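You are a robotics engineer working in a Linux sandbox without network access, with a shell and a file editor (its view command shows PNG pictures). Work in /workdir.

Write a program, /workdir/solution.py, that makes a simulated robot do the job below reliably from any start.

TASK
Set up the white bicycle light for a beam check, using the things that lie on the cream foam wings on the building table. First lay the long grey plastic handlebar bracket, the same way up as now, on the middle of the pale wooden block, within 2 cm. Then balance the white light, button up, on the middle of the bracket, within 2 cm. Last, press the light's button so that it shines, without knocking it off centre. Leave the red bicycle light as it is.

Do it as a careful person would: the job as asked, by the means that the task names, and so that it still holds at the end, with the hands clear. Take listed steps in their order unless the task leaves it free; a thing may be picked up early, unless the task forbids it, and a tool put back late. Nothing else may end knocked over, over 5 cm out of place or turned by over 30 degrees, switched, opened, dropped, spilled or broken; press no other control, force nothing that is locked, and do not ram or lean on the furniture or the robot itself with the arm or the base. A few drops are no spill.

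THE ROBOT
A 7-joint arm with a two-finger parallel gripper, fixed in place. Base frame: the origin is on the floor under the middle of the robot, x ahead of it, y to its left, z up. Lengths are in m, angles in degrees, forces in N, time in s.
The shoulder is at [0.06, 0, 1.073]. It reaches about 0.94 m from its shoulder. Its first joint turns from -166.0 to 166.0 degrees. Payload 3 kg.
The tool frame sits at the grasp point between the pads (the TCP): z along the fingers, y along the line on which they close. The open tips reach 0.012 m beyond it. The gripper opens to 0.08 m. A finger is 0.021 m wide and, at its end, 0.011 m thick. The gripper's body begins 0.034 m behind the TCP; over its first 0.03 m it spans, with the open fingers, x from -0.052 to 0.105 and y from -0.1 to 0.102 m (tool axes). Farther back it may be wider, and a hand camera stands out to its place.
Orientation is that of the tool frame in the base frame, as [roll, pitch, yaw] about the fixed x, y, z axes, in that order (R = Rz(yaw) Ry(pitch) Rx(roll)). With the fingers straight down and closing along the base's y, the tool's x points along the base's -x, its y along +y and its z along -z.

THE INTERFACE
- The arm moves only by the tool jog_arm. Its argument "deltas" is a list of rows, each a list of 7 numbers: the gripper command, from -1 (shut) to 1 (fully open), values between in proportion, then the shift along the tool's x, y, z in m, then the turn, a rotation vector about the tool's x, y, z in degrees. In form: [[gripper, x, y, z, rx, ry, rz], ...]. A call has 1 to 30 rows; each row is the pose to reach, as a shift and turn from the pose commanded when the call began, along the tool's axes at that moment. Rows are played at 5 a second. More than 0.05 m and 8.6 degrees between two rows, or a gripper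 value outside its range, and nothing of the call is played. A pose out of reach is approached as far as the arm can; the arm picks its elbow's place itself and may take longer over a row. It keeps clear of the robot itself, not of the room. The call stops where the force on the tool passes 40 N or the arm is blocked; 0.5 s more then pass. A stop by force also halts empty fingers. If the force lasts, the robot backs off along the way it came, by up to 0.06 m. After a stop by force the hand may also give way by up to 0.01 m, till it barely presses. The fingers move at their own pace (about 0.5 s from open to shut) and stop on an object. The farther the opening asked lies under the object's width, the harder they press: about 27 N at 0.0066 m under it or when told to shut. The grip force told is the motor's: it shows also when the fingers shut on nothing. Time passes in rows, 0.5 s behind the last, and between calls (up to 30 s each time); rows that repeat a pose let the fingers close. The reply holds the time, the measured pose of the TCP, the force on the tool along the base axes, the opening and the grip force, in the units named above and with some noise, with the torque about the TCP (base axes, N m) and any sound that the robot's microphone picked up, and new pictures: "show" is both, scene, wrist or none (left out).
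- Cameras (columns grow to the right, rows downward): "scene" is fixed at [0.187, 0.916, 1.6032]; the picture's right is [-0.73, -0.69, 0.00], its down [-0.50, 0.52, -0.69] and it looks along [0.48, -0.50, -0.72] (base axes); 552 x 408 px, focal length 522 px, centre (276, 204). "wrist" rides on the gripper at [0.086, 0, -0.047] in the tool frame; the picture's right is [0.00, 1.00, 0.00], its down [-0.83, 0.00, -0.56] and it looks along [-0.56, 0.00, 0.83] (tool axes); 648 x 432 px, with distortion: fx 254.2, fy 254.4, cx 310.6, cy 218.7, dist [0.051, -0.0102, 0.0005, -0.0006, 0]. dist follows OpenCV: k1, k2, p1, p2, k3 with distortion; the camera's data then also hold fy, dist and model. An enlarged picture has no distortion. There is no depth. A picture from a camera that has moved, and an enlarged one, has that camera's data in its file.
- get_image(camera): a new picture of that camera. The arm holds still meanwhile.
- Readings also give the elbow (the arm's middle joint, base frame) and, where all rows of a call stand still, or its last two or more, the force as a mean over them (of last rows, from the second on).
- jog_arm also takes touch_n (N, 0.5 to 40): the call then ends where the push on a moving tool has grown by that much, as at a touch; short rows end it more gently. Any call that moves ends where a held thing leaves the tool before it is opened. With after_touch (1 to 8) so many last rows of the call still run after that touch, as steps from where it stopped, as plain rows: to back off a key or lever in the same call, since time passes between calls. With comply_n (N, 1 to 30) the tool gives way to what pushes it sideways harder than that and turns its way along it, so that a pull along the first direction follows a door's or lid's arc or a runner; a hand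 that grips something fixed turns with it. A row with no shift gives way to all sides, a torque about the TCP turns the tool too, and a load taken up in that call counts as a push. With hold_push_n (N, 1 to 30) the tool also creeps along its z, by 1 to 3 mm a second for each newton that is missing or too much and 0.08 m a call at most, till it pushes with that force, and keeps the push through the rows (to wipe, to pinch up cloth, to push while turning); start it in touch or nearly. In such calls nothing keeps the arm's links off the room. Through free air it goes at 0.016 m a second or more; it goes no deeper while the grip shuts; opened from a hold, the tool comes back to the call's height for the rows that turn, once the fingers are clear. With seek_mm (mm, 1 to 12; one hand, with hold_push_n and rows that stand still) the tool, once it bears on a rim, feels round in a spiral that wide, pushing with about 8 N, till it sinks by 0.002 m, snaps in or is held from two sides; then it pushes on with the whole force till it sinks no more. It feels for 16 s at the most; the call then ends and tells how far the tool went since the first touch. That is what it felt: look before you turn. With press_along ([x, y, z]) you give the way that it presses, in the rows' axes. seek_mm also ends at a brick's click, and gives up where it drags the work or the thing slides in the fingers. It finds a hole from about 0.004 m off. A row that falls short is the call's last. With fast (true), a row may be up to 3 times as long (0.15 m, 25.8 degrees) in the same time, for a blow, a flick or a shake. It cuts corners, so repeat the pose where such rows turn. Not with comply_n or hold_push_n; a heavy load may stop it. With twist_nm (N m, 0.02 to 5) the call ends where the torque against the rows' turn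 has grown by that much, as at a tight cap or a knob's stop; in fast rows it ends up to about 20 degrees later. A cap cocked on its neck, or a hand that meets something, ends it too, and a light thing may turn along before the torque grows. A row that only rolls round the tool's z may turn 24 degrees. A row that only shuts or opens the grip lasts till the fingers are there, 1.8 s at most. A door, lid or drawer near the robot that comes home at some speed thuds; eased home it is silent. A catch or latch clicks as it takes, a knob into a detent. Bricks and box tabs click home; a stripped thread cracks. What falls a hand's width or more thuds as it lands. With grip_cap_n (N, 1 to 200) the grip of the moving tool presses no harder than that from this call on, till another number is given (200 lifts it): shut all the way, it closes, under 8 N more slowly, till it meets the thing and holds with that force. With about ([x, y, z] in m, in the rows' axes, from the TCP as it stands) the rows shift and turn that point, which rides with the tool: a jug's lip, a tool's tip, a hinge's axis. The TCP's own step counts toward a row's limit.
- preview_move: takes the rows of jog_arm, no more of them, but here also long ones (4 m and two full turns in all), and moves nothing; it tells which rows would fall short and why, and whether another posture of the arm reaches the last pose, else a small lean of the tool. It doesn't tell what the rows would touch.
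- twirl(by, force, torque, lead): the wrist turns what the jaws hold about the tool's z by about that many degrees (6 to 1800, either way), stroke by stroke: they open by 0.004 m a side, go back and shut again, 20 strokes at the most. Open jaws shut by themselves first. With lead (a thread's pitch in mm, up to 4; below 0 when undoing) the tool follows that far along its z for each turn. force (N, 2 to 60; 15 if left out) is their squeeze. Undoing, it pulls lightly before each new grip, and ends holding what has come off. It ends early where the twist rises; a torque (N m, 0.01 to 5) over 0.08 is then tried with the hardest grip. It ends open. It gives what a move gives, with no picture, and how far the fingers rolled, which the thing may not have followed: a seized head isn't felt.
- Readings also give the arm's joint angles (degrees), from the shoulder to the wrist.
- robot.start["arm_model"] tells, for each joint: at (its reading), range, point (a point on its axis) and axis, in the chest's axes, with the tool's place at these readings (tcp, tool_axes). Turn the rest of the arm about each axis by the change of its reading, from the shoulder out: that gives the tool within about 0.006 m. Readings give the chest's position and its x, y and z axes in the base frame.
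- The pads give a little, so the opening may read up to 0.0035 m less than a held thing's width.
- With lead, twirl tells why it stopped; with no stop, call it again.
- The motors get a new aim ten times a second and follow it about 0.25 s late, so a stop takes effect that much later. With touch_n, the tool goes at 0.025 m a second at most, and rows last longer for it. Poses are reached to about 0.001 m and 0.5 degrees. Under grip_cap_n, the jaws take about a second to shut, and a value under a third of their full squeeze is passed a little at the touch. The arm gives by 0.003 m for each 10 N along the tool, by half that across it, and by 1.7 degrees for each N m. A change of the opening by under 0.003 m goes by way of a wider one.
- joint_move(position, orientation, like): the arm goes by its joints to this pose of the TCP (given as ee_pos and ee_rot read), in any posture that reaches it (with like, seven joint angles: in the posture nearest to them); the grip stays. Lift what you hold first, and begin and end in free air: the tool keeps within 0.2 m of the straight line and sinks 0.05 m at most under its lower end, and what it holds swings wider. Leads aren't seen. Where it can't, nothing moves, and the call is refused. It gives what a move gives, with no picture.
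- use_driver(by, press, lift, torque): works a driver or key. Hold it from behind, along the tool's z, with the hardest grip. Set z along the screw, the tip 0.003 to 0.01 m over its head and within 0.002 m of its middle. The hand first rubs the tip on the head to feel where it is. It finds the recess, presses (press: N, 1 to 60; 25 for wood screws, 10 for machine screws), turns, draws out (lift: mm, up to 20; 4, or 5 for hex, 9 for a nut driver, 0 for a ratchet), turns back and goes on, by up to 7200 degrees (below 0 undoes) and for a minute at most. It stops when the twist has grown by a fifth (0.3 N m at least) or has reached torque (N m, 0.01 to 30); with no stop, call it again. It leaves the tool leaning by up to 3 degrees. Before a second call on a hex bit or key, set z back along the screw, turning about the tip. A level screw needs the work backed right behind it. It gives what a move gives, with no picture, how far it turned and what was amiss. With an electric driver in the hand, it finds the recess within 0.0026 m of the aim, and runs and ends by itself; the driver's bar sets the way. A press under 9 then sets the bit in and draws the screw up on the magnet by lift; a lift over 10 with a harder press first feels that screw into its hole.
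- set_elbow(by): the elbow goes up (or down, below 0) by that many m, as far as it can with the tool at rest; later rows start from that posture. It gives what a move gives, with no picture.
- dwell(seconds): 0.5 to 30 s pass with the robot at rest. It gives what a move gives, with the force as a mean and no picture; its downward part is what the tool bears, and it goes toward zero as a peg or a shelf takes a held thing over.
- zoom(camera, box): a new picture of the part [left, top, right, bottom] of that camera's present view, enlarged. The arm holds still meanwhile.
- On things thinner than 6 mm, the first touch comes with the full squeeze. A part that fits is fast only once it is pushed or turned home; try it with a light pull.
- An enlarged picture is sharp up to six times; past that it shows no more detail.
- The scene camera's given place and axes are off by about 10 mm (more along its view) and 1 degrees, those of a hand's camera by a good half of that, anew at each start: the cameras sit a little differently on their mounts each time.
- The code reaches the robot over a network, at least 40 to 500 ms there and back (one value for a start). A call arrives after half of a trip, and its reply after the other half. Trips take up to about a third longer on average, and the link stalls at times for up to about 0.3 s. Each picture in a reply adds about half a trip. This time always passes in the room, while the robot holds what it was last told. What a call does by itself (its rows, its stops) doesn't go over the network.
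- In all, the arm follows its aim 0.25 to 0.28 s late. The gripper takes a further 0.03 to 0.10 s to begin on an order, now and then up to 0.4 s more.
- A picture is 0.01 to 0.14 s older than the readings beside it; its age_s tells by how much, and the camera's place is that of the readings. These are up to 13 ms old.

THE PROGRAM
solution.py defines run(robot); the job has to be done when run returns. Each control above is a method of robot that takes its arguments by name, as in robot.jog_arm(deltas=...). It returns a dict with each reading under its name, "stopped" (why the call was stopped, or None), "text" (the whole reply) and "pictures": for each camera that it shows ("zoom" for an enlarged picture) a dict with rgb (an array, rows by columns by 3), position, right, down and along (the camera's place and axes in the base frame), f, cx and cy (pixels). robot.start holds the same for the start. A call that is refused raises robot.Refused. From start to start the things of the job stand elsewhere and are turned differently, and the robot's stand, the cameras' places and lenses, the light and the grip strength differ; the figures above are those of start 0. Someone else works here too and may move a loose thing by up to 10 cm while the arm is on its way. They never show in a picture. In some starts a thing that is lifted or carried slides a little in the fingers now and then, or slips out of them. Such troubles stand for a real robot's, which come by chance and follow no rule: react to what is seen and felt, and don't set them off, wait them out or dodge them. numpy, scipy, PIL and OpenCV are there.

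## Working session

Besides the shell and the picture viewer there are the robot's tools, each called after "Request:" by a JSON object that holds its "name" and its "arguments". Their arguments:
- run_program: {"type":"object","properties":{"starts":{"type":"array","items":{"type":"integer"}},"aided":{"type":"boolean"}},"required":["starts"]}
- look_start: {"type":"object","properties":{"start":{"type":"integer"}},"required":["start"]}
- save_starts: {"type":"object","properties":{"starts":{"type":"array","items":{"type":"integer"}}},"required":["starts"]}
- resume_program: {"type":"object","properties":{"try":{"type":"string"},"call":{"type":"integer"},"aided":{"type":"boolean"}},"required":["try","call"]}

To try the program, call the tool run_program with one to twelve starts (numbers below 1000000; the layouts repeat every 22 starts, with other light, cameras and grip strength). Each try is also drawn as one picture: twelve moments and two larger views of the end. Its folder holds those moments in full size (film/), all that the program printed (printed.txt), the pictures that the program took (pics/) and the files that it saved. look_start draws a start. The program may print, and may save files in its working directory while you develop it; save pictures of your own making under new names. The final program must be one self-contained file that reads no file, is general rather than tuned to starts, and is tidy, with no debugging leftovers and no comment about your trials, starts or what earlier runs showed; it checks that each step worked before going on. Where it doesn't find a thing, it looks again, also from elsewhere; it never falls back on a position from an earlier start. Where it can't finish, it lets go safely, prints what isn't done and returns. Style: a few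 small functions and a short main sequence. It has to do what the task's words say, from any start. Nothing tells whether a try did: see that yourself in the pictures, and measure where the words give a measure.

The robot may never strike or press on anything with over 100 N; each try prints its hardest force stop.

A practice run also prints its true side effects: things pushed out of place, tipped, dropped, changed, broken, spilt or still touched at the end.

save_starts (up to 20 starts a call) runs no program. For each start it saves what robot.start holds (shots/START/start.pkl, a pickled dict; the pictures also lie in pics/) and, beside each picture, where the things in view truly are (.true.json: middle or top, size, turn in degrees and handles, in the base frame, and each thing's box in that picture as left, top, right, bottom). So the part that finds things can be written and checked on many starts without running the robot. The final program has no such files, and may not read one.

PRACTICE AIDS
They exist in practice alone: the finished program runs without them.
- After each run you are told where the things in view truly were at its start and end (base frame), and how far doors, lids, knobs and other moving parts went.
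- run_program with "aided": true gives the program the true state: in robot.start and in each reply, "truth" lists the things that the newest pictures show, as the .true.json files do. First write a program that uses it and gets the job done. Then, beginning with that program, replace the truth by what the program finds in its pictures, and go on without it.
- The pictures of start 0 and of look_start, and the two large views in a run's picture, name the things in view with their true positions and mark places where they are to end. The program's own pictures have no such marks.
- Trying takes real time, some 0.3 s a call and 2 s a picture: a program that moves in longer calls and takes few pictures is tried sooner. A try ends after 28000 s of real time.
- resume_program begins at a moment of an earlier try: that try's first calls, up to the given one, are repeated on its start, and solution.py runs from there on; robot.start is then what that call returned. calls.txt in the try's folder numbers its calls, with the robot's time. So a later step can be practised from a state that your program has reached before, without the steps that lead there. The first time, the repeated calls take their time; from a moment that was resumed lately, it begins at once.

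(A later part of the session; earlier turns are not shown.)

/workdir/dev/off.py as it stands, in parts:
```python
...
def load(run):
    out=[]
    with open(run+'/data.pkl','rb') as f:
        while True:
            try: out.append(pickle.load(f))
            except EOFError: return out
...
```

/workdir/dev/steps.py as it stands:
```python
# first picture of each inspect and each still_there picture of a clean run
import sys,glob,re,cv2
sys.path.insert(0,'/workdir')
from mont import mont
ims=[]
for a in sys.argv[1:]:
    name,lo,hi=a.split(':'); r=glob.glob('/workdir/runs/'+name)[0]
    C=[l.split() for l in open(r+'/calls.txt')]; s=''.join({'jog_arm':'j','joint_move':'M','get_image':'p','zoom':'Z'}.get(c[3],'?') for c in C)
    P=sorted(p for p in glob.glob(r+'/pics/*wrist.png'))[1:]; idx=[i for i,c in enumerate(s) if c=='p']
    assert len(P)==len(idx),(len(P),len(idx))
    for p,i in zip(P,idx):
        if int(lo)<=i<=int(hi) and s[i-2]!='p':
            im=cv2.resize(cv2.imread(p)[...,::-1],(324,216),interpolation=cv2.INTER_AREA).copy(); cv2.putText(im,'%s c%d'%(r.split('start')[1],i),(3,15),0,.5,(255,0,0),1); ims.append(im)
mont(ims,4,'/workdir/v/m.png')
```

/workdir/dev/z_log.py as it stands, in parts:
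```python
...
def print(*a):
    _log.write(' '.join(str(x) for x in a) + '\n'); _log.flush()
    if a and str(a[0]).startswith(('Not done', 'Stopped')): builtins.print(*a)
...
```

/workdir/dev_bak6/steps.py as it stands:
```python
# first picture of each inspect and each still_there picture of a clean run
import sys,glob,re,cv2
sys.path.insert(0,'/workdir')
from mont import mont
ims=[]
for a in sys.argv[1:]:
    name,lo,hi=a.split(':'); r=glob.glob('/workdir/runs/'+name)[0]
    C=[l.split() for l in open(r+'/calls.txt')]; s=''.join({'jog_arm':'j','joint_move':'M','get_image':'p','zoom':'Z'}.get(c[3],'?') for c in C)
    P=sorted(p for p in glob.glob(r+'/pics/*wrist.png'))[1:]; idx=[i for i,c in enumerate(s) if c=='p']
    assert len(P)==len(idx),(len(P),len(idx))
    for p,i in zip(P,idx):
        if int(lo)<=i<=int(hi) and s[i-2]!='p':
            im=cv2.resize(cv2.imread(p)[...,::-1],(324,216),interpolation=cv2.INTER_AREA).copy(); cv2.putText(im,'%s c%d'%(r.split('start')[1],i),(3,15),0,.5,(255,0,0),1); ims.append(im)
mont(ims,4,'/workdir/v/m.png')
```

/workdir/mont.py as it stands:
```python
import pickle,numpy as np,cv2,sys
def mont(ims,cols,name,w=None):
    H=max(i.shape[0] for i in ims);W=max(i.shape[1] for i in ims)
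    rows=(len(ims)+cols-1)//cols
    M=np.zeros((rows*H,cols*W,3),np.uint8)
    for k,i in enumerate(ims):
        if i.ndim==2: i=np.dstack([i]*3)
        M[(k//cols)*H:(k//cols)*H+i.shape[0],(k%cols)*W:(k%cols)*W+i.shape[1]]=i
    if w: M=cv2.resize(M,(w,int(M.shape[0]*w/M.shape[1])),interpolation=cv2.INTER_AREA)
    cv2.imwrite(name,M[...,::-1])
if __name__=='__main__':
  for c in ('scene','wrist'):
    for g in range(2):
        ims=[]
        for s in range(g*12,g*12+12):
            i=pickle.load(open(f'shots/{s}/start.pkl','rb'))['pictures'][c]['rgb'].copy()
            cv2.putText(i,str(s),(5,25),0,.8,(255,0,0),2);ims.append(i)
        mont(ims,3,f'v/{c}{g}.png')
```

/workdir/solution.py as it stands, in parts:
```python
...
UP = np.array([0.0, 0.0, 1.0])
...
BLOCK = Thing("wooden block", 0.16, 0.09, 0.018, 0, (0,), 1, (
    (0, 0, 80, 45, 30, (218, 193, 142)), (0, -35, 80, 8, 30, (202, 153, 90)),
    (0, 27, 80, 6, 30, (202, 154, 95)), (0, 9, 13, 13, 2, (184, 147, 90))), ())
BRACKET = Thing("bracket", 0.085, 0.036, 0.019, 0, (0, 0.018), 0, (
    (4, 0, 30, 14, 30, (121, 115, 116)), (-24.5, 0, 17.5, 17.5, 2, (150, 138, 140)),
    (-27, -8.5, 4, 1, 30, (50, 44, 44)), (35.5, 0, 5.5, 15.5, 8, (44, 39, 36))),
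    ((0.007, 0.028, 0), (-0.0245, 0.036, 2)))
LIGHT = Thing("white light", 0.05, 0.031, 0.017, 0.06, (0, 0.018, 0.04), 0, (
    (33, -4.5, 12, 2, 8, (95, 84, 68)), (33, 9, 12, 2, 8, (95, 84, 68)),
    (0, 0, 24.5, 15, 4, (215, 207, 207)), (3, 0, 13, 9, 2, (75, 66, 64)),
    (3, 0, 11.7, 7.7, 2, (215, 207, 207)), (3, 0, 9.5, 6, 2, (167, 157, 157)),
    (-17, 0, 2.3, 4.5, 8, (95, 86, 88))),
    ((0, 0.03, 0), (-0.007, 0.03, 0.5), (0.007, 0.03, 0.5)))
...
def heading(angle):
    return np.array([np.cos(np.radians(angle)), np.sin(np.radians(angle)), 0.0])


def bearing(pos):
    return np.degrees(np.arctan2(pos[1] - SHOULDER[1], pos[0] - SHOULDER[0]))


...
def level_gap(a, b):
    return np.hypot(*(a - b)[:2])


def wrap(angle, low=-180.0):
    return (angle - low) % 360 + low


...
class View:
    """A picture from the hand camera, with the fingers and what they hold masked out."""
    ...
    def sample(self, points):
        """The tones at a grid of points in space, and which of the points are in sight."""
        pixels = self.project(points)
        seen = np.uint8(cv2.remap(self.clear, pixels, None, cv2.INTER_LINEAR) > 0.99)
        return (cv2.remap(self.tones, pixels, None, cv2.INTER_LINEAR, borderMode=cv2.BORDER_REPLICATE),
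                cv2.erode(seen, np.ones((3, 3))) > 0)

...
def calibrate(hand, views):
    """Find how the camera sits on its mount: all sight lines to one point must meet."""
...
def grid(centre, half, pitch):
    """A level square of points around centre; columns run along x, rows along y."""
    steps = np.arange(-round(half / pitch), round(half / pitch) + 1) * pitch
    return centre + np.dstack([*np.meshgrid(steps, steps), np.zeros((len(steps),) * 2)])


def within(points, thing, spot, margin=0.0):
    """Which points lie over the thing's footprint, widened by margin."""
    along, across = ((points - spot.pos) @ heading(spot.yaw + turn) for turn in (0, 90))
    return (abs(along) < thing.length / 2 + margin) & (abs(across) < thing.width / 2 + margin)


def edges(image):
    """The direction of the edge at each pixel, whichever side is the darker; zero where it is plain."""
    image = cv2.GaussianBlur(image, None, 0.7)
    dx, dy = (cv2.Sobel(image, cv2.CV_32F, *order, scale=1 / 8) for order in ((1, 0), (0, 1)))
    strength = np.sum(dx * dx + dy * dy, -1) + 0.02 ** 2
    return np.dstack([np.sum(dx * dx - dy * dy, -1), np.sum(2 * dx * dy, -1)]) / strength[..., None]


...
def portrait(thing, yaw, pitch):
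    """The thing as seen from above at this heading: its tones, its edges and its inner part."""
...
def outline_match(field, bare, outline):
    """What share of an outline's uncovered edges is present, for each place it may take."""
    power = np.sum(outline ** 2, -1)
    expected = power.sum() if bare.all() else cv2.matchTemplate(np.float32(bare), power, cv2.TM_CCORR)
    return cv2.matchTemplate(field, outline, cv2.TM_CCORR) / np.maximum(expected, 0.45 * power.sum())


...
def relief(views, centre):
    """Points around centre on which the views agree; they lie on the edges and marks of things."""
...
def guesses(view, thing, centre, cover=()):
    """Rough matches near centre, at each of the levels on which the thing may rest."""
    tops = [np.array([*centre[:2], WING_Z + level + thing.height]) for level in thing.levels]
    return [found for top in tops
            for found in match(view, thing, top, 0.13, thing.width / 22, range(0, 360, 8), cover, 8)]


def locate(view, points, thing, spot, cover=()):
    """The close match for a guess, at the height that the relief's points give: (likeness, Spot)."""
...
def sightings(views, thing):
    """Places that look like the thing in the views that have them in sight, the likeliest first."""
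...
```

View /workdir/runs/049_start88/film.png

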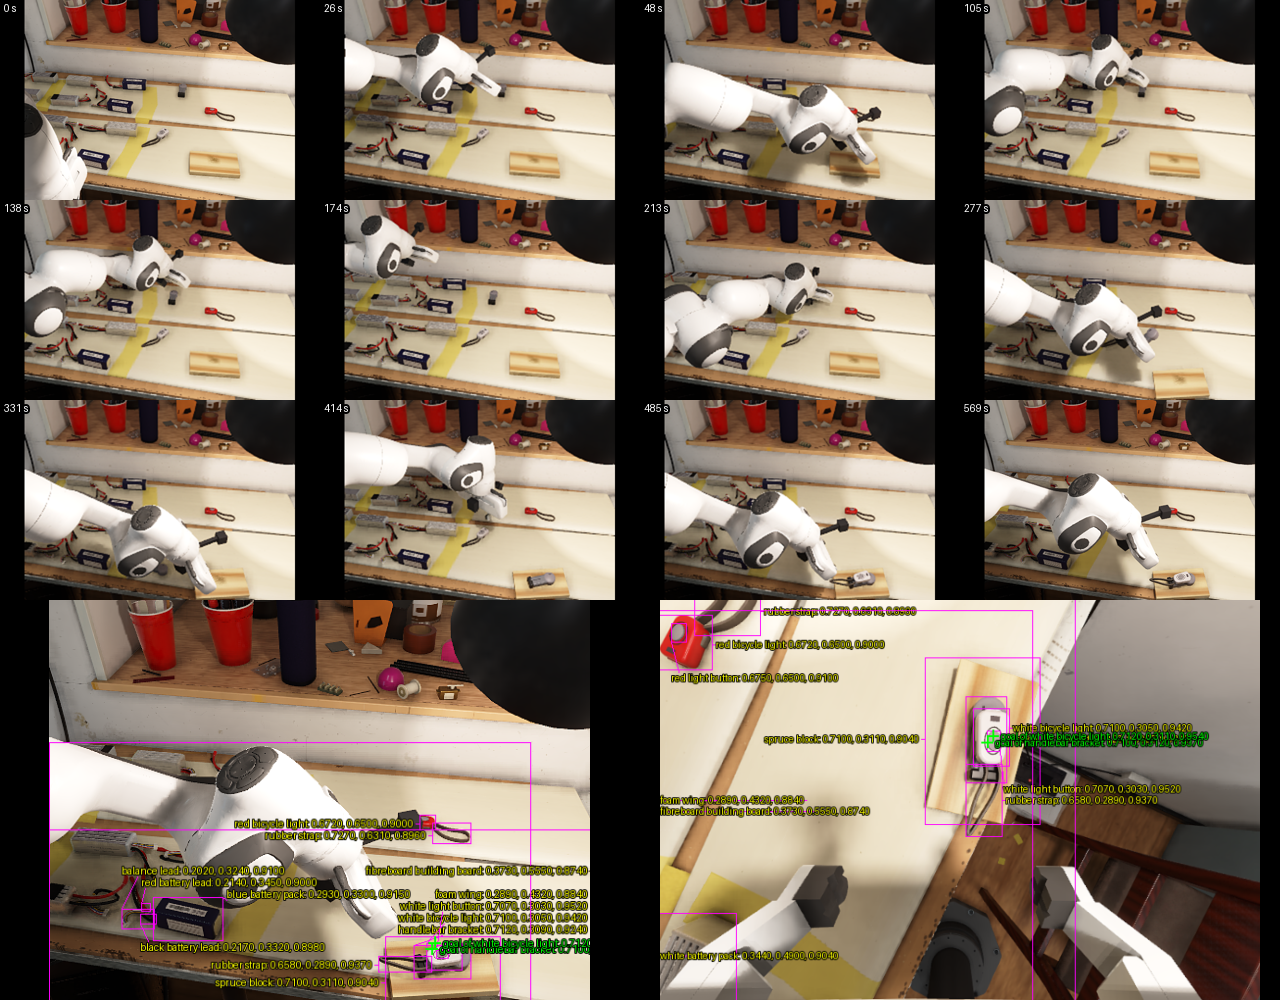

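View /workdir/v/m1.png

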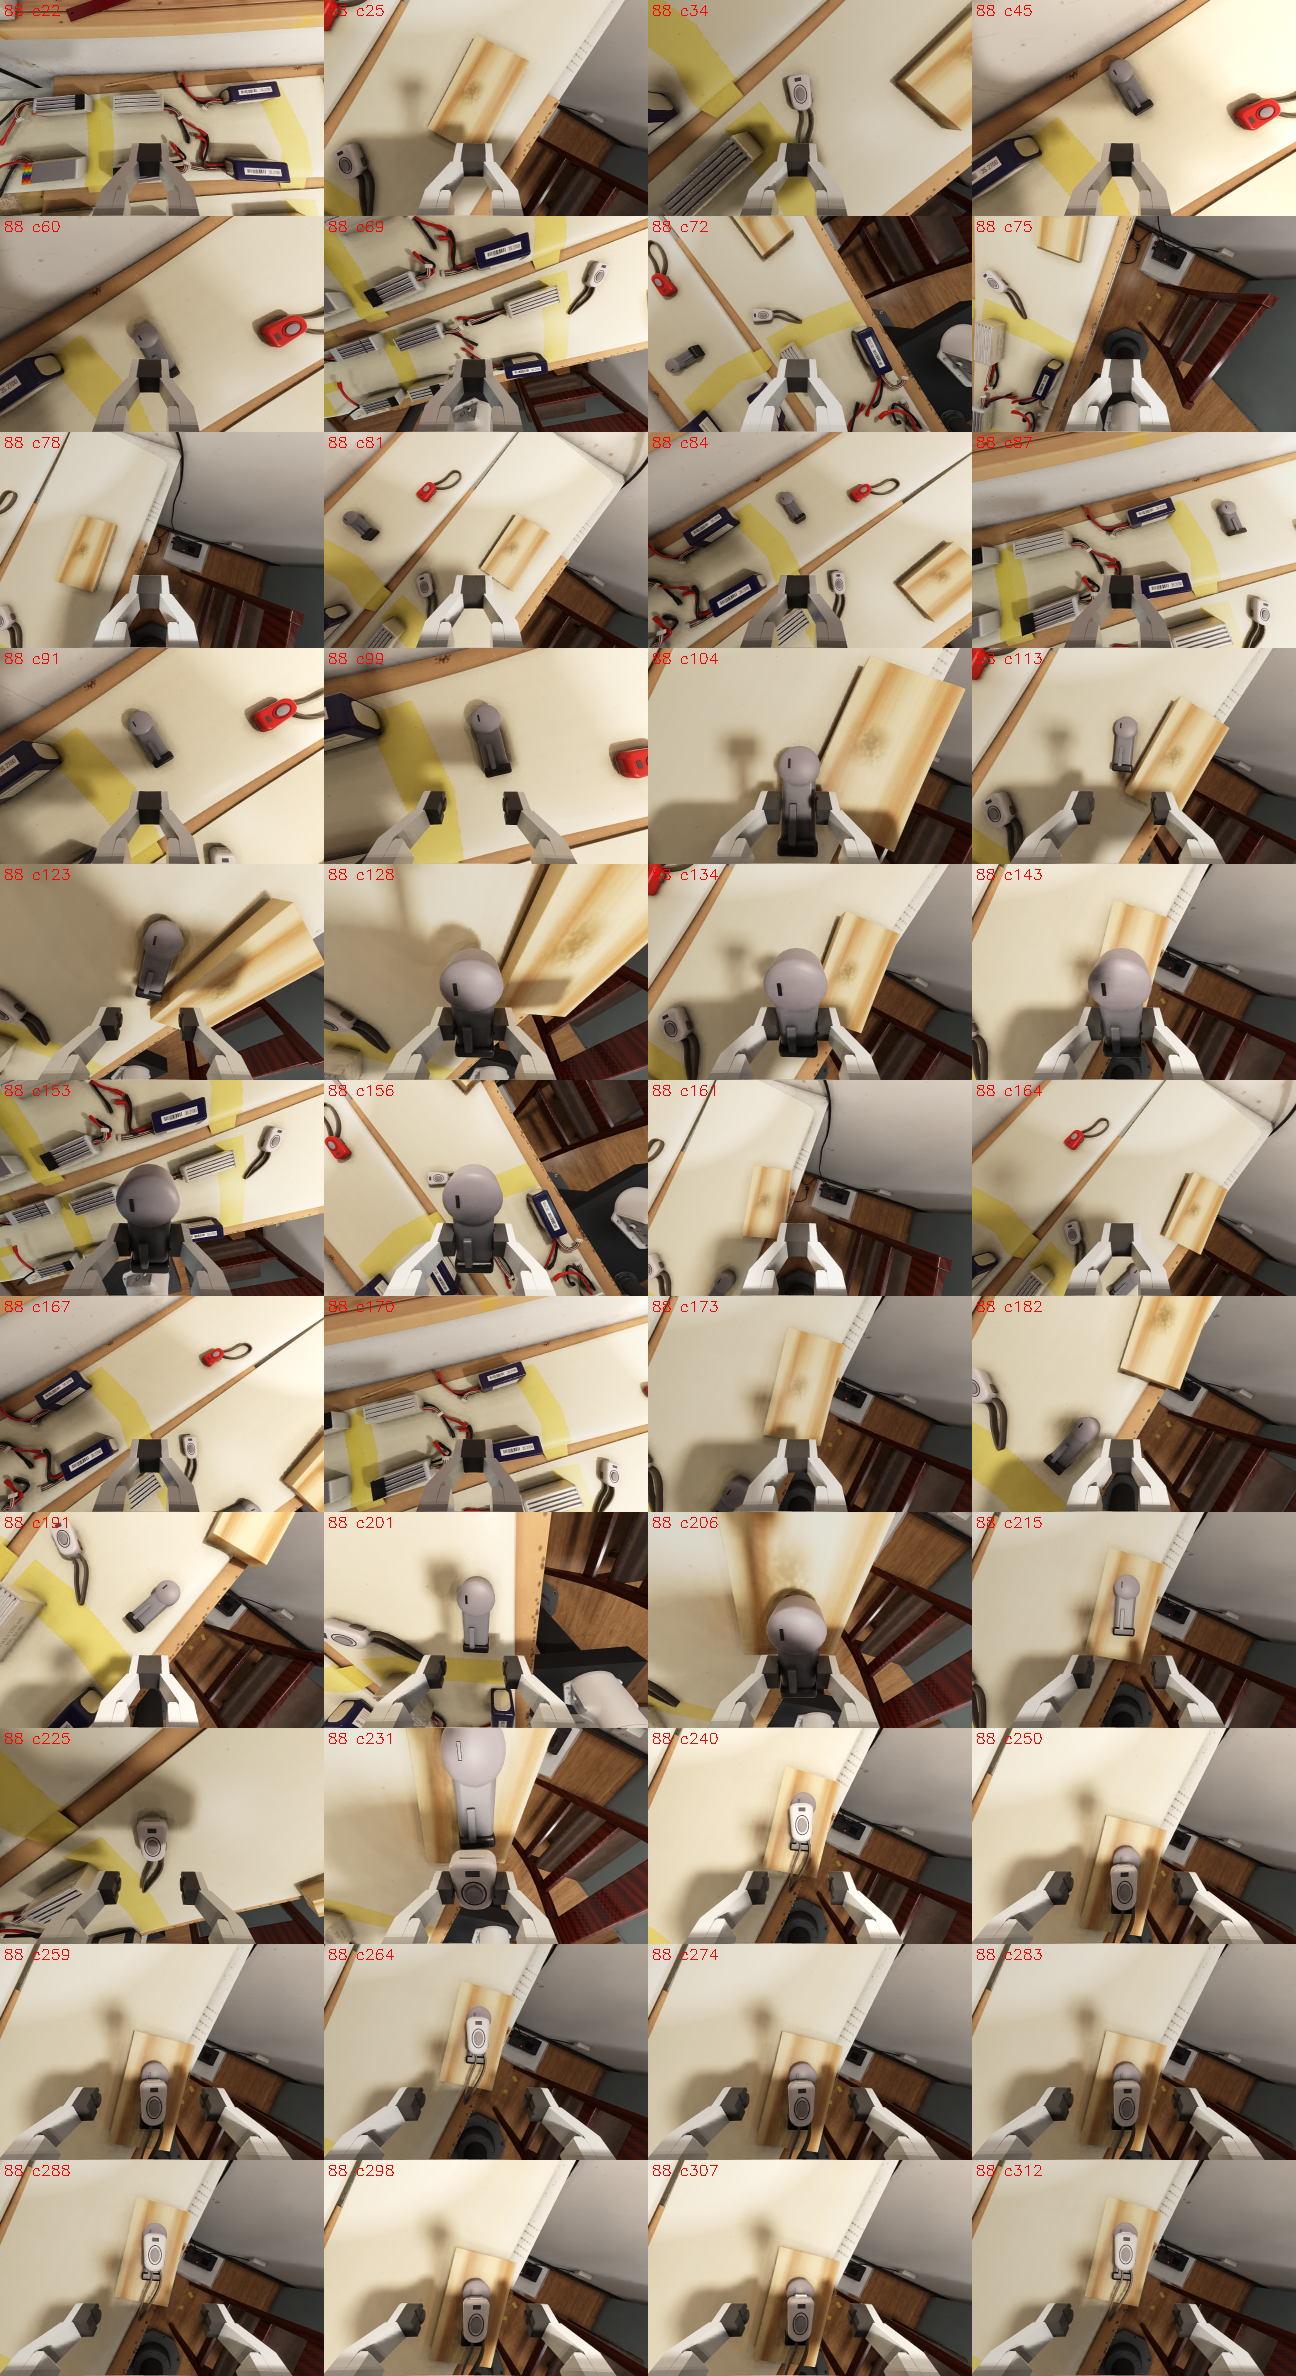

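View /workdir/v/m.png

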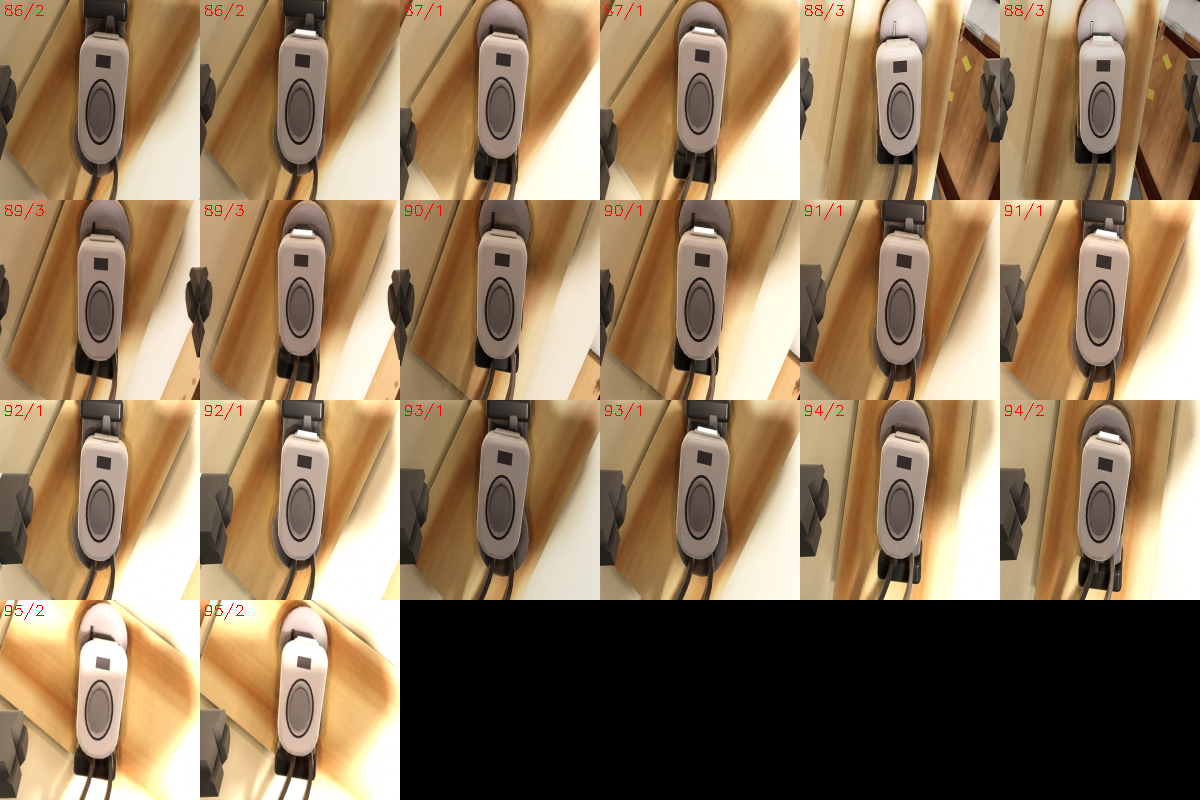

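```bash
cd /workdir; python3 - <<'E'
import glob,json,collections
seen=collections.defaultdict(list)
for f in sorted(glob.glob('shots/*/pics/*.true.json')):
    T=json.load(open(f))
    T=T if isinstance(T,list) else T.get('things',T)
    for t in T:
        seen[t['name']].append((f.split('/')[1],t))
for k,v in seen.items(): print(k,len(v))
for s,t in seen.get('rib blank',[])[:8]: print(s,t)
E
grep -rl "rib blank" runs/*/ --include=*.txt --include=*.json | head; ls runs/049_start88 runs/049_start88/film
```

```text
handlebar bracket 82
spruce block 82
white bicycle light 82
white light button 82
blue battery pack 64
foam wing 46
balance lead 134
red battery lead 224
black battery lead 254
white battery pack 42
rubber strap 34
silver battery pack marked 2 2
silver battery pack marked 7 8
striped battery pack 4
silver battery pack marked 5 6
silver battery pack 2
fibreboard building board 4
runs/049_start88:
calls.txt
film
film.png
pics
printed.txt
solution.py

runs/049_start88/film:
00_0s.png
01_26s.png
02_48s.png
03_105s.png
04_138s.png
05_174s.png
06_213s.png
07_277s.png
08_331s.png
09_414s.png
10_485s.png
11_569s.png
```

```bash
cd /workdir; python3 - <<'E'
import glob,cv2,numpy as np,sys
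sys.path.insert(0,'/workdir')
from mont import mont
F=sorted(glob.glob('runs/049_start88/film/*.png')); I=[cv2.imread(f)[...,::-1] for f in F]
print(I[0].shape)
ims=[]
for k in (0,1,2,3,4,5,6,7,8,9,10,11):
    im=cv2.resize(I[k][:200],None,fx=1.15,fy=1.15,interpolation=cv2.INTER_CUBIC).copy(); cv2.putText(im,F[k].split('/')[-1],(3,15),0,.5,(255,255,0),1); ims.append(im)
mont(ims,2,'v/m.png')
E
```

```text
(400, 640, 3)
```

View /workdir/v/m.png

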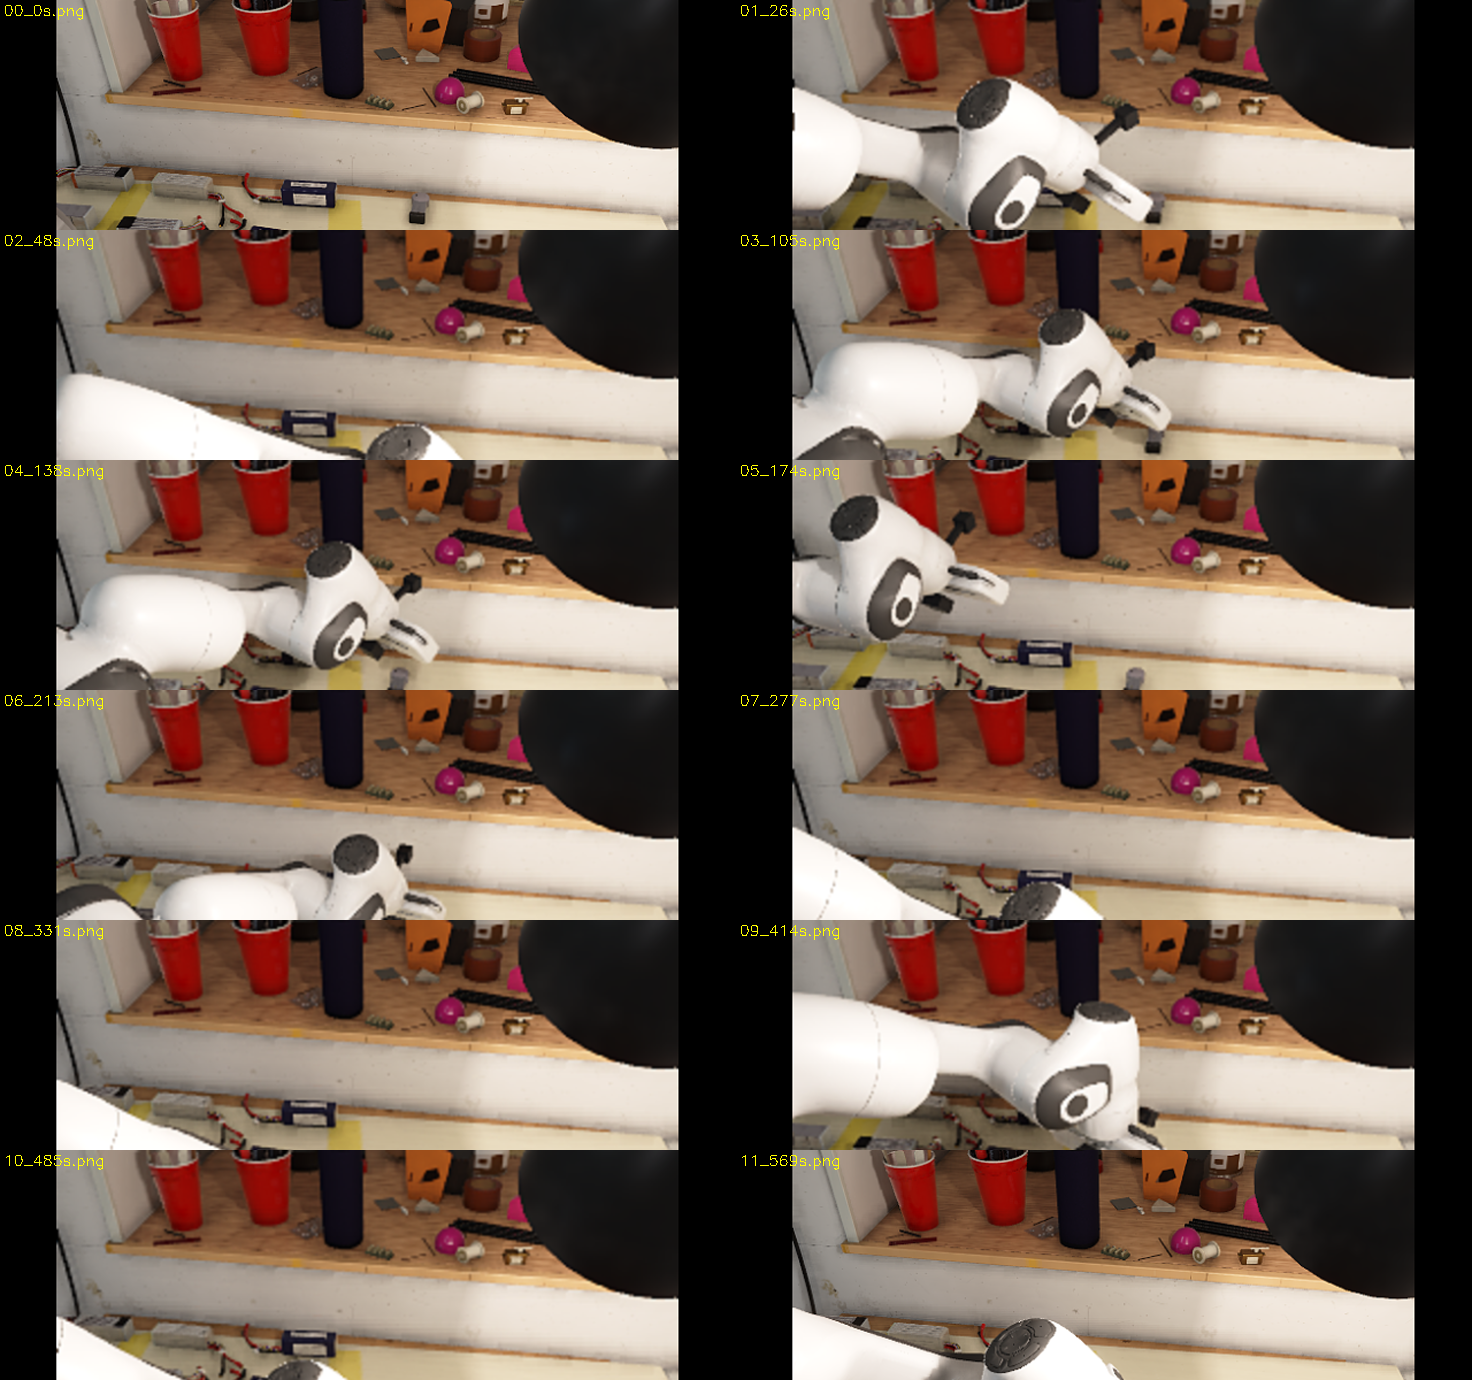

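```bash
cd /workdir; sed -n 98,112p runs/049_start88/calls.txt | cut -c1-200; python3 - <<'E'
import glob,json,sys,numpy as np,cv2
sys.path.insert(0,'/workdir')
from mont import mont
r='runs/049_start88'
C=[l.split() for l in open(r+'/calls.txt')]; s=''.join({'jog_arm':'j','joint_move':'M','get_image':'p','zoom':'Z'}.get(c[3],'?') for c in C)
P=sorted(glob.glob(r+'/pics/*wrist.png'))[1:]; idx=[i for i,c in enumerate(s) if c=='p']
ims=[]
for p,i in zip(P,idx):
    if i in (25,27,29,31,99,104,113,123,128):
        j=json.load(open(p[:-4]+'.json')); ax=np.array([j[k] for k in('right','down','along')])
        x=-0.83*ax[1]-0.56*ax[2]; z=-0.56*ax[1]+0.83*ax[2]
        print(i,p.split('/')[-1],'cam',np.round(j['position'],3),'tcp',np.round(np.array(j['position'])-0.086*x+0.047*z,3),'lean',round(np.degrees(np.arccos(-z[2]/np.linalg.norm(z)))))
        if i in (25,104,113,128): ims.append(cv2.imread(p)[...,::-1])
mont(ims,2,'v/m.png')
E
```

```text
98 204.0 s joint_move
99 205.4 s jog_arm
100 205.7 s get_image
101 209.3 s jog_arm
102 211.5 s jog_arm
103 213.1 s jog_arm
104 216.9 s jog_arm
105 217.2 s get_image
106 221.0 s jog_arm
107 222.8 s jog_arm
108 224.2 s jog_arm
109 225.8 s jog_arm
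110 227.4 s jog_arm
111 228.8 s jog_arm
112 230.2 s joint_move
25 032_wrist.png cam [0.675 0.38  1.096] tcp [0.636 0.356 1.01 ] lean 34
27 034_wrist.png cam [0.663 0.32  1.095] tcp [0.624 0.297 1.008] lean 34
29 037_wrist.png cam [0.728 0.41  1.097] tcp [0.689 0.385 1.01 ] lean 34
31 039_wrist.png cam [0.618 0.401 1.098] tcp [0.58  0.378 1.01 ] lean 34
99 120_wrist.png cam [0.486 0.705 1.049] tcp [0.475 0.662 0.961] lean 35
104 126_wrist.png cam [0.671 0.378 1.03 ] tcp [0.632 0.359 0.942] lean 35
113 136_wrist.png cam [0.674 0.381 1.097] tcp [0.636 0.357 1.01 ] lean 34
123 147_wrist.png cam [0.736 0.436 1.01 ] tcp [0.669 0.381 0.963] lean 0
128 152_wrist.png cam [0.71  0.4   0.994] tcp [0.632 0.361 0.947] lean 1
```

View /workdir/v/m.png

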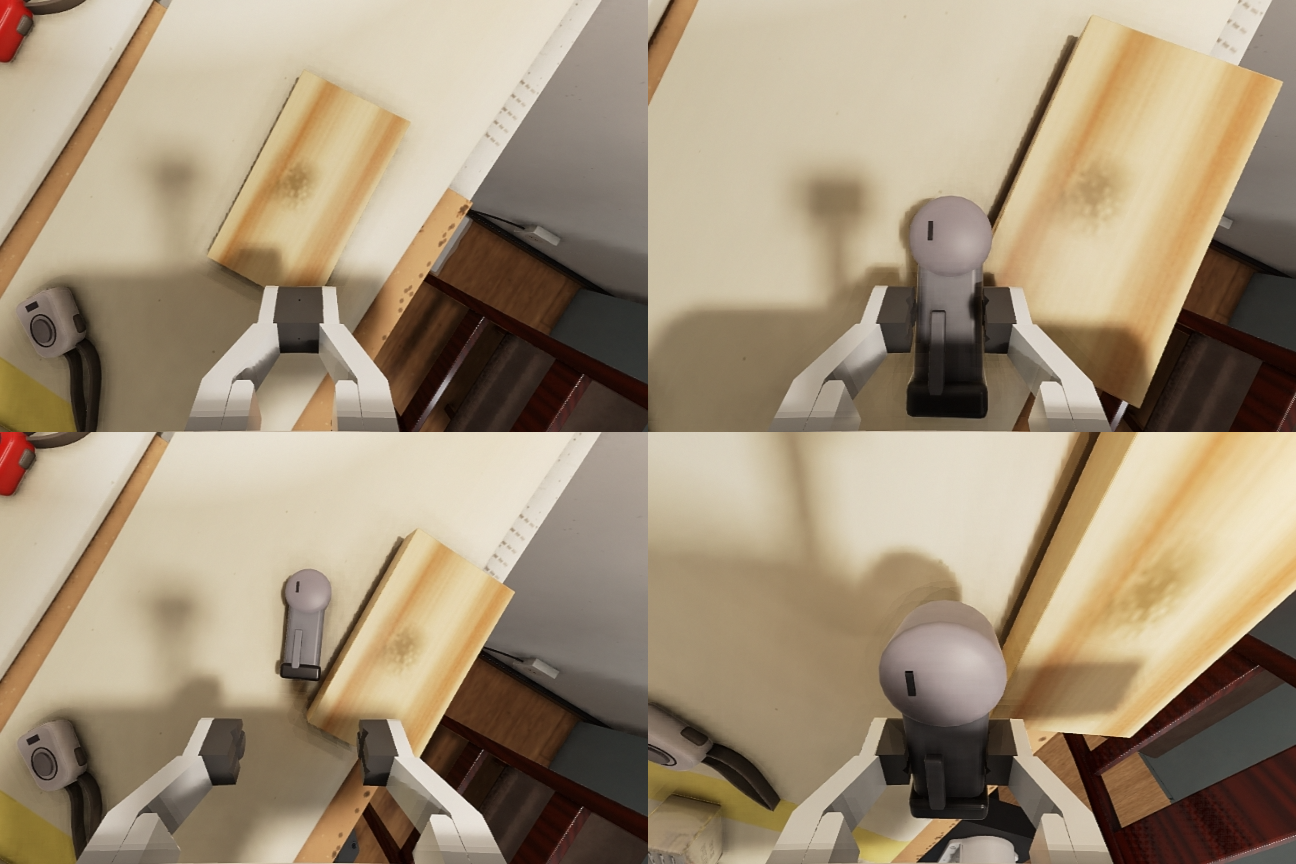

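```bash
cd /workdir; cat runs/*/log.txt | grep -E '^STILL (wooden|bracket)' | awk '{print $2, ($2=="wooden")?$4:$3}' | sort | uniq -c; grep -E '^STILL wooden block False' runs/*/log.txt | cut -c1-110 | tail -12; python3 dev/steps.py '049_start93:20:100'; python3 - <<'E'
import glob,cv2,numpy as np
P=sorted(glob.glob('/workdir/runs/049_start95/pics/*zoom*.png'))
ims=[]
for p in P:
    im=cv2.imread(p); h,w=im.shape[:2]; c=im[int(h*.08):int(h*.32),int(w*.35):int(w*.71)]; ims.append(cv2.resize(c,(324,216)))
m=cv2.imread('/workdir/v/m.png'); cv2.imwrite('/workdir/v/m.png',np.vstack([m,np.hstack(ims)]))
E
```

```text
      3 bracket False
    112 bracket True
     43 wooden True
```

View /workdir/v/m.png

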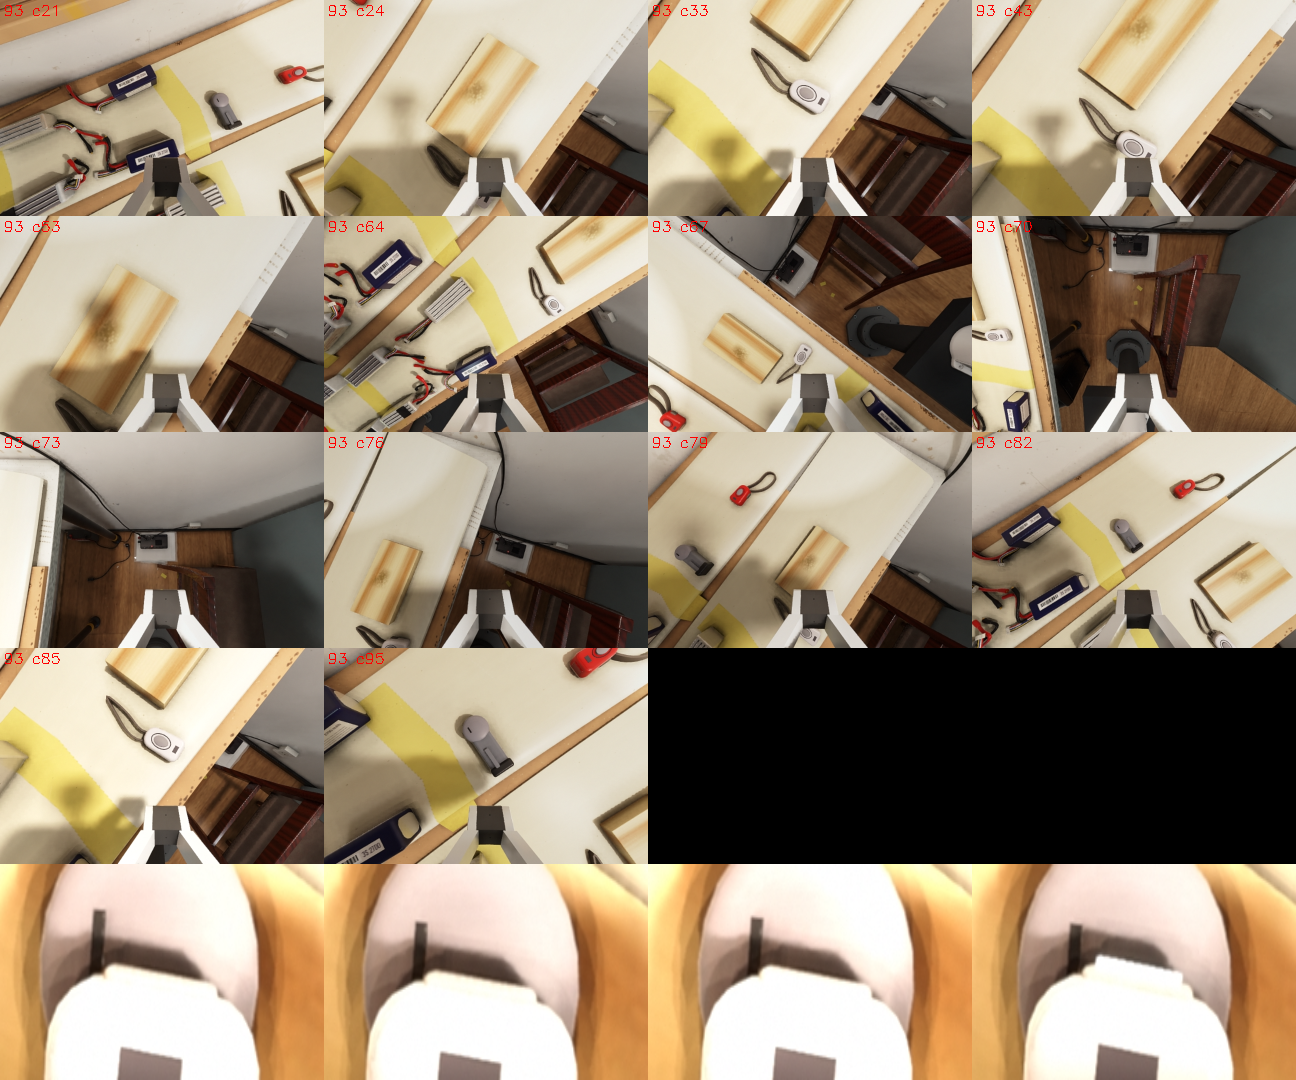

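```bash
cd /workdir; cat > dev/replay.py <<'E'
import glob,json,sys,numpy as np,cv2
sys.path.insert(0,'/workdir')
import solution as S
from solution import *
class FH:
    def __init__(s): s.mount=np.zeros(6); s.views=[]; s.holding=False; s.width=0.0
def load(r):
    C=[l.split() for l in open(r+'/calls.txt')]; s=''.join({'jog_arm':'j','joint_move':'M','get_image':'p','zoom':'Z'}.get(c[3],'?') for c in C)
    P=sorted(glob.glob(r+'/pics/*wrist.png'))[1:]; idx=[i for i,c in enumerate(s) if c=='p']
    return dict(zip(idx,P)),s
def view(h,p,width=0.0,holding=False):
    j=json.load(open(p[:-4]+'.json')); pic={k:(np.array(v) if isinstance(v,list) else v) for k,v in j.items()}; pic['rgb']=cv2.imread(p)[...,::-1].copy()
    ax=np.array([j[k] for k in('right','down','along')]); x=-0.83*ax[1]-0.56*ax[2]; z=-0.56*ax[1]+0.83*ax[2]
    h.pos=np.array(j['position'])-0.086*x+0.047*z; h.az=np.degrees(np.arctan2(x[1],x[0])); h.lean=np.degrees(np.arctan2(z@heading(h.az),-z[2])); h.width=width; h.holding=holding
    return View(h,pic)
if __name__=='__main__':
    P,s=load('runs/049_start93'); h=FH(); K=sorted(P); print(K[:30])
    V=[view(h,P[k]) for k in K[:7]]; calibrate(h,V); print(h.mount.round(4))
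    V2=[view(h,P[k]) for k in (24,26,28,30)]; calibrate(h,V2); print(h.mount.round(4))
    print([p.round(3) for p in sightings(V,LIGHT)])
    for ks in ((33,35,37,39),(85,87,89,91)):
        W=[view(h,P[k]) for k in ks]; calibrate(h,W); print(h.mount.round(4))
        pos=np.array([.523,.338,.907]); pts=relief(W,pos)
        G=guesses(W[0],LIGHT,pos); 
        for sc,g in sorted(G,key=lambda e:-e[0])[:5]:
            own=within(pts,LIGHT,g,-0.002); l=locate(W[0],pts,LIGHT,g)
            print(ks[0],'guess %.2f'%sc,g.pos.round(3),g.yaw,'own',own.sum(),np.percentile(pts[own,2],[10,50,90]).round(3) if own.any() else '','->%.2f'%l[0],l[1].pos.round(3),l[1].yaw)
E
python3 dev/replay.py
```

```text
[3, 6, 9, 12, 15, 18, 21, 24, 26, 28, 30, 33, 35, 37, 39, 43, 45, 47, 49, 53, 55, 57, 59, 64, 67, 70, 73, 76, 79, 82]
[-0.0065 -0.0003  0.005  -0.0047  0.0091  0.0046]
[-0.0059  0.0001  0.0053 -0.0054  0.0096  0.004 ]
[array([0.521, 0.337, 0.907]), array([0.582, 0.38 , 0.907]), array([0.696, 0.377, 0.907])]
[-0.006   0.0003  0.0053 -0.0055  0.0094  0.0038]
33 guess 0.51 [0.52  0.338 0.907] 104 own 115 [0.91  0.91  0.912] ->0.56 [0.52  0.337 0.91 ] 102
33 guess 0.49 [0.431 0.365 0.947] 96 own 57 [0.892 0.892 0.892] ->0.11 [0.402 0.386 0.892] 90
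33 guess 0.46 [0.519 0.338 0.925] 96 own 119 [0.91  0.91  0.912] ->0.69 [0.52  0.337 0.91 ] 102
33 guess 0.45 [0.52  0.335 0.907] 280 own 115 [0.91  0.91  0.912] ->0.14 [0.52 0.34 0.91] 282
33 guess 0.42 [0.581 0.377 0.907] 352 own 69 [0.908 0.91  0.91 ] ->0.29 [0.578 0.377 0.91 ] 360
[-0.006   0.0003  0.0053 -0.0055  0.0094  0.0038]
85 guess 0.50 [0.52  0.338 0.907] 104 own 115 [0.91  0.91  0.912] ->0.77 [0.521 0.338 0.91 ] 98
85 guess 0.49 [0.43  0.368 0.947] 96 own 65 [0.89  0.892 0.892] ->0.12 [0.391 0.386 0.892] 106
85 guess 0.46 [0.417 0.377 0.925] 176 own 42 [0.89  0.892 0.892] ->0.16 [0.402 0.385 0.892] 180
85 guess 0.42 [0.52  0.337 0.907] 280 own 116 [0.91  0.91  0.912] ->0.15 [0.52  0.341 0.91 ] 282
85 guess 0.41 [0.581 0.377 0.907] 352 own 77 [0.908 0.91  0.91 ] ->0.28 [0.578 0.377 0.91 ] 360
```

```bash
cd /workdir; nproc; free -g | head -2; ls runs/*/data.pkl | wc -l; du -shc runs/*/data.pkl | tail -1; cat > dev/mkset.py <<'E'
import glob,pickle,sys,os,numpy as np,cv2
sys.path.insert(0,'/workdir')
from solution import *
from multiprocessing import Pool
cv2.setNumThreads(1)
class FH: pass
def mk(d):
    h=FH(); h.mount=np.array(d['mount']); h.pos=np.array(d['ee_pos']); h.az=d['ee_rot'][2]; h.lean=-d['ee_rot'][1]; h.width=d['width']; h.holding=d.get('holding',False); return View(h,d['pic'])
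def job(f):
    D=[]
    with open(f,'rb') as fh:
        while True:
            try: D.append(pickle.load(fh))
            except Exception: break
    G=[]
    for d in D:
        if d.get('tag')!='inspect' or 'mount' not in d: G.append(None); continue
        if G and G[-1] and len(G[-1])<4 and abs(G[-1][0]['ee_pos'][2]-d['ee_pos'][2])<0.004 and abs(np.linalg.norm(np.array(G[-1][0]['ee_pos'])-d['ee_pos'])-0.06)<0.004: G[-1].append(d)
        else: G.append([d])
    out=[]; mount=D[-1].get('mount') if D else None
    for g in G:
        if not g or len(g)<3 or not g[0]['truth'] or g[0].get('holding'): continue
        for d in g: d['mount']=mount
        V=[mk(d) for d in g]; c=V[0].eye*[1,1,0]+heading(bearing(V[0].eye))*0.015+UP*0.91
        out.append(dict(run=f.split('/')[-2],d=g[0],centre=c,points=np.float32(relief(V,c))))
    return out
if __name__=='__main__':
    R=[x for o in Pool(int(sys.argv[1])).imap(job,sorted(glob.glob('/workdir/runs/*/data.pkl'))) for x in o]
    pickle.dump(R,open('/workdir/dev/set.pkl','wb')); print(len(R))
E
time python3 dev/mkset.py $(nproc)
```

```text
2
               total        used        free      shared  buff/cache   available
Mem:               3           0           3           0           0           3
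44
1.3G	totalmultiprocessing.pool.RemoteTraceback: 
"""
Traceback (most recent call last):
  File "/workdir/dev/mkset.py", line 17, in job
    if d.get('tag')!='inspect' or 'mount' not in d: G.append(None); continue
       ^^^^^
AttributeError: 'list' object has no attribute 'get'
"""

The above exception was the direct cause of the following exception:

Traceback (most recent call last):
  File "/workdir/dev/mkset.py", line 28, in <module>
    R=[x for o in Pool(int(sys.argv[1])).imap(job,sorted(glob.glob('/workdir/runs/*/data.pkl'))) for x in o]
                  ~~~~~~~~~~~~~~~~~~~~~~~~~~~^^^^^^^^^^^^^^^^^^^^^^^^^^^^^^^^^^^^^^^^^^^^^^^^^^^
AttributeError: 'list' object has no attribute 'get'

real	0m1.231s
user	0m1.107s
sys	0m0.199s
```

```bash
cd /workdir; sed -i "s/if d.get('tag')!='inspect' or/if not isinstance(d,dict) or d.get('tag')!='inspect' or/; s/mount=D\[-1\].get('mount') if D else None/mount=D[-1].get('mount') if D and isinstance(D[-1],dict) else None/" dev/mkset.py; time python3 dev/mkset.py 2; ls -la dev/set.pkl
```

```text
222
-rw-r--r-- 1 agent agent 191870742 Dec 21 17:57 dev/set.pkl
real	6m33.575s
user	12m26.637s
sys	0m3.591s
```

```bash
cd /workdir; cat > dev/evs.py <<'E'
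# for each close look: the located top-5 guesses of each thing, with outline and pattern at several blurs
import pickle,sys,numpy as np,cv2
sys.path.insert(0,'/workdir'); sys.path.insert(0,'/workdir/dev')
import solution as S
from solution import *
from mkset import mk
from multiprocessing import Pool
N={BLOCK:('spruce block',.009),BRACKET:('handlebar bracket',.008),LIGHT:('white bicycle light',.0085)}
def parts(view,thing,spot,cover):
    pitch=thing.width/45; model,outl,inner=portrait(thing,spot.yaw%360,pitch); size=len(model)
    pts=grid(spot.pos,size//2*pitch,pitch); image,seen=view.sample(pts); bare=np.ones_like(seen)
    for o,s in cover: bare&=~within(pts,o,s,0.003)
    usable=seen&(cv2.erode(np.uint8(bare),np.ones((3,3)))>0)
    res=[float(outline_match(edges(image)*usable[...,None],bare,outl).max())]
    for sg in (0,1,1.5,2.2):
        a,b=((cv2.GaussianBlur(t,None,sg) if sg else t)[inner&usable][:,thing.tone] for t in (image,model))
        res.append(2*np.cov(a,b)[0,1]/(a.var()+b.var()+1e-6) if len(a)>inner.sum()/5 else 0)
    return res
def job(e):
    v=mk(e['d']); T={t['name']:t for t in e['d']['truth']}; c=e['centre']; out=[]; spots={}
    for thing in (LIGHT,BRACKET,BLOCK):
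        t=T.get(N[thing][0]); G=sorted(guesses(v,thing,c,spots.items()),key=lambda g:-g[0])[:5]; L=[]
        for sc,g in G:
            s2,sp=locate(v,np.float64(e['points']),thing,g,spots.items())
            err=None if not t else (level_gap(sp.pos,np.array(t['centre'])),abs(wrap(sp.yaw-t['yaw'])),sp.pos[2]-t['centre'][2]-N[thing][1])
            L.append((sc,s2,err,parts(v,thing,sp,spots.items()) if s2 else [0]*5,sp))
        out.append(dict(run=e['run'],clock=e['d']['clock'],thing=thing.name,gap=t and level_gap(np.array(t['centre']),c),tilt=t and t['tilt'],covered=[k.name for k,s in spots.items() if t and level_gap(s.pos,np.array(t['centre']))<0.04],L=[l[:4] for l in L]))
        best=max(L,key=lambda l:l[1])
        if best[1]>0.52: spots[thing]=best[4]
    return out
if __name__=='__main__':
    R=pickle.load(open('/workdir/dev/set.pkl','rb'))
    O=[x for o in Pool(2).imap(job,R) for x in o]; pickle.dump(O,open('/workdir/dev/evs.pkl','wb'))
E
time python3 dev/evs.py
```

```text
real	5m18.788s
user	10m19.905s
sys	0m4.552s
```

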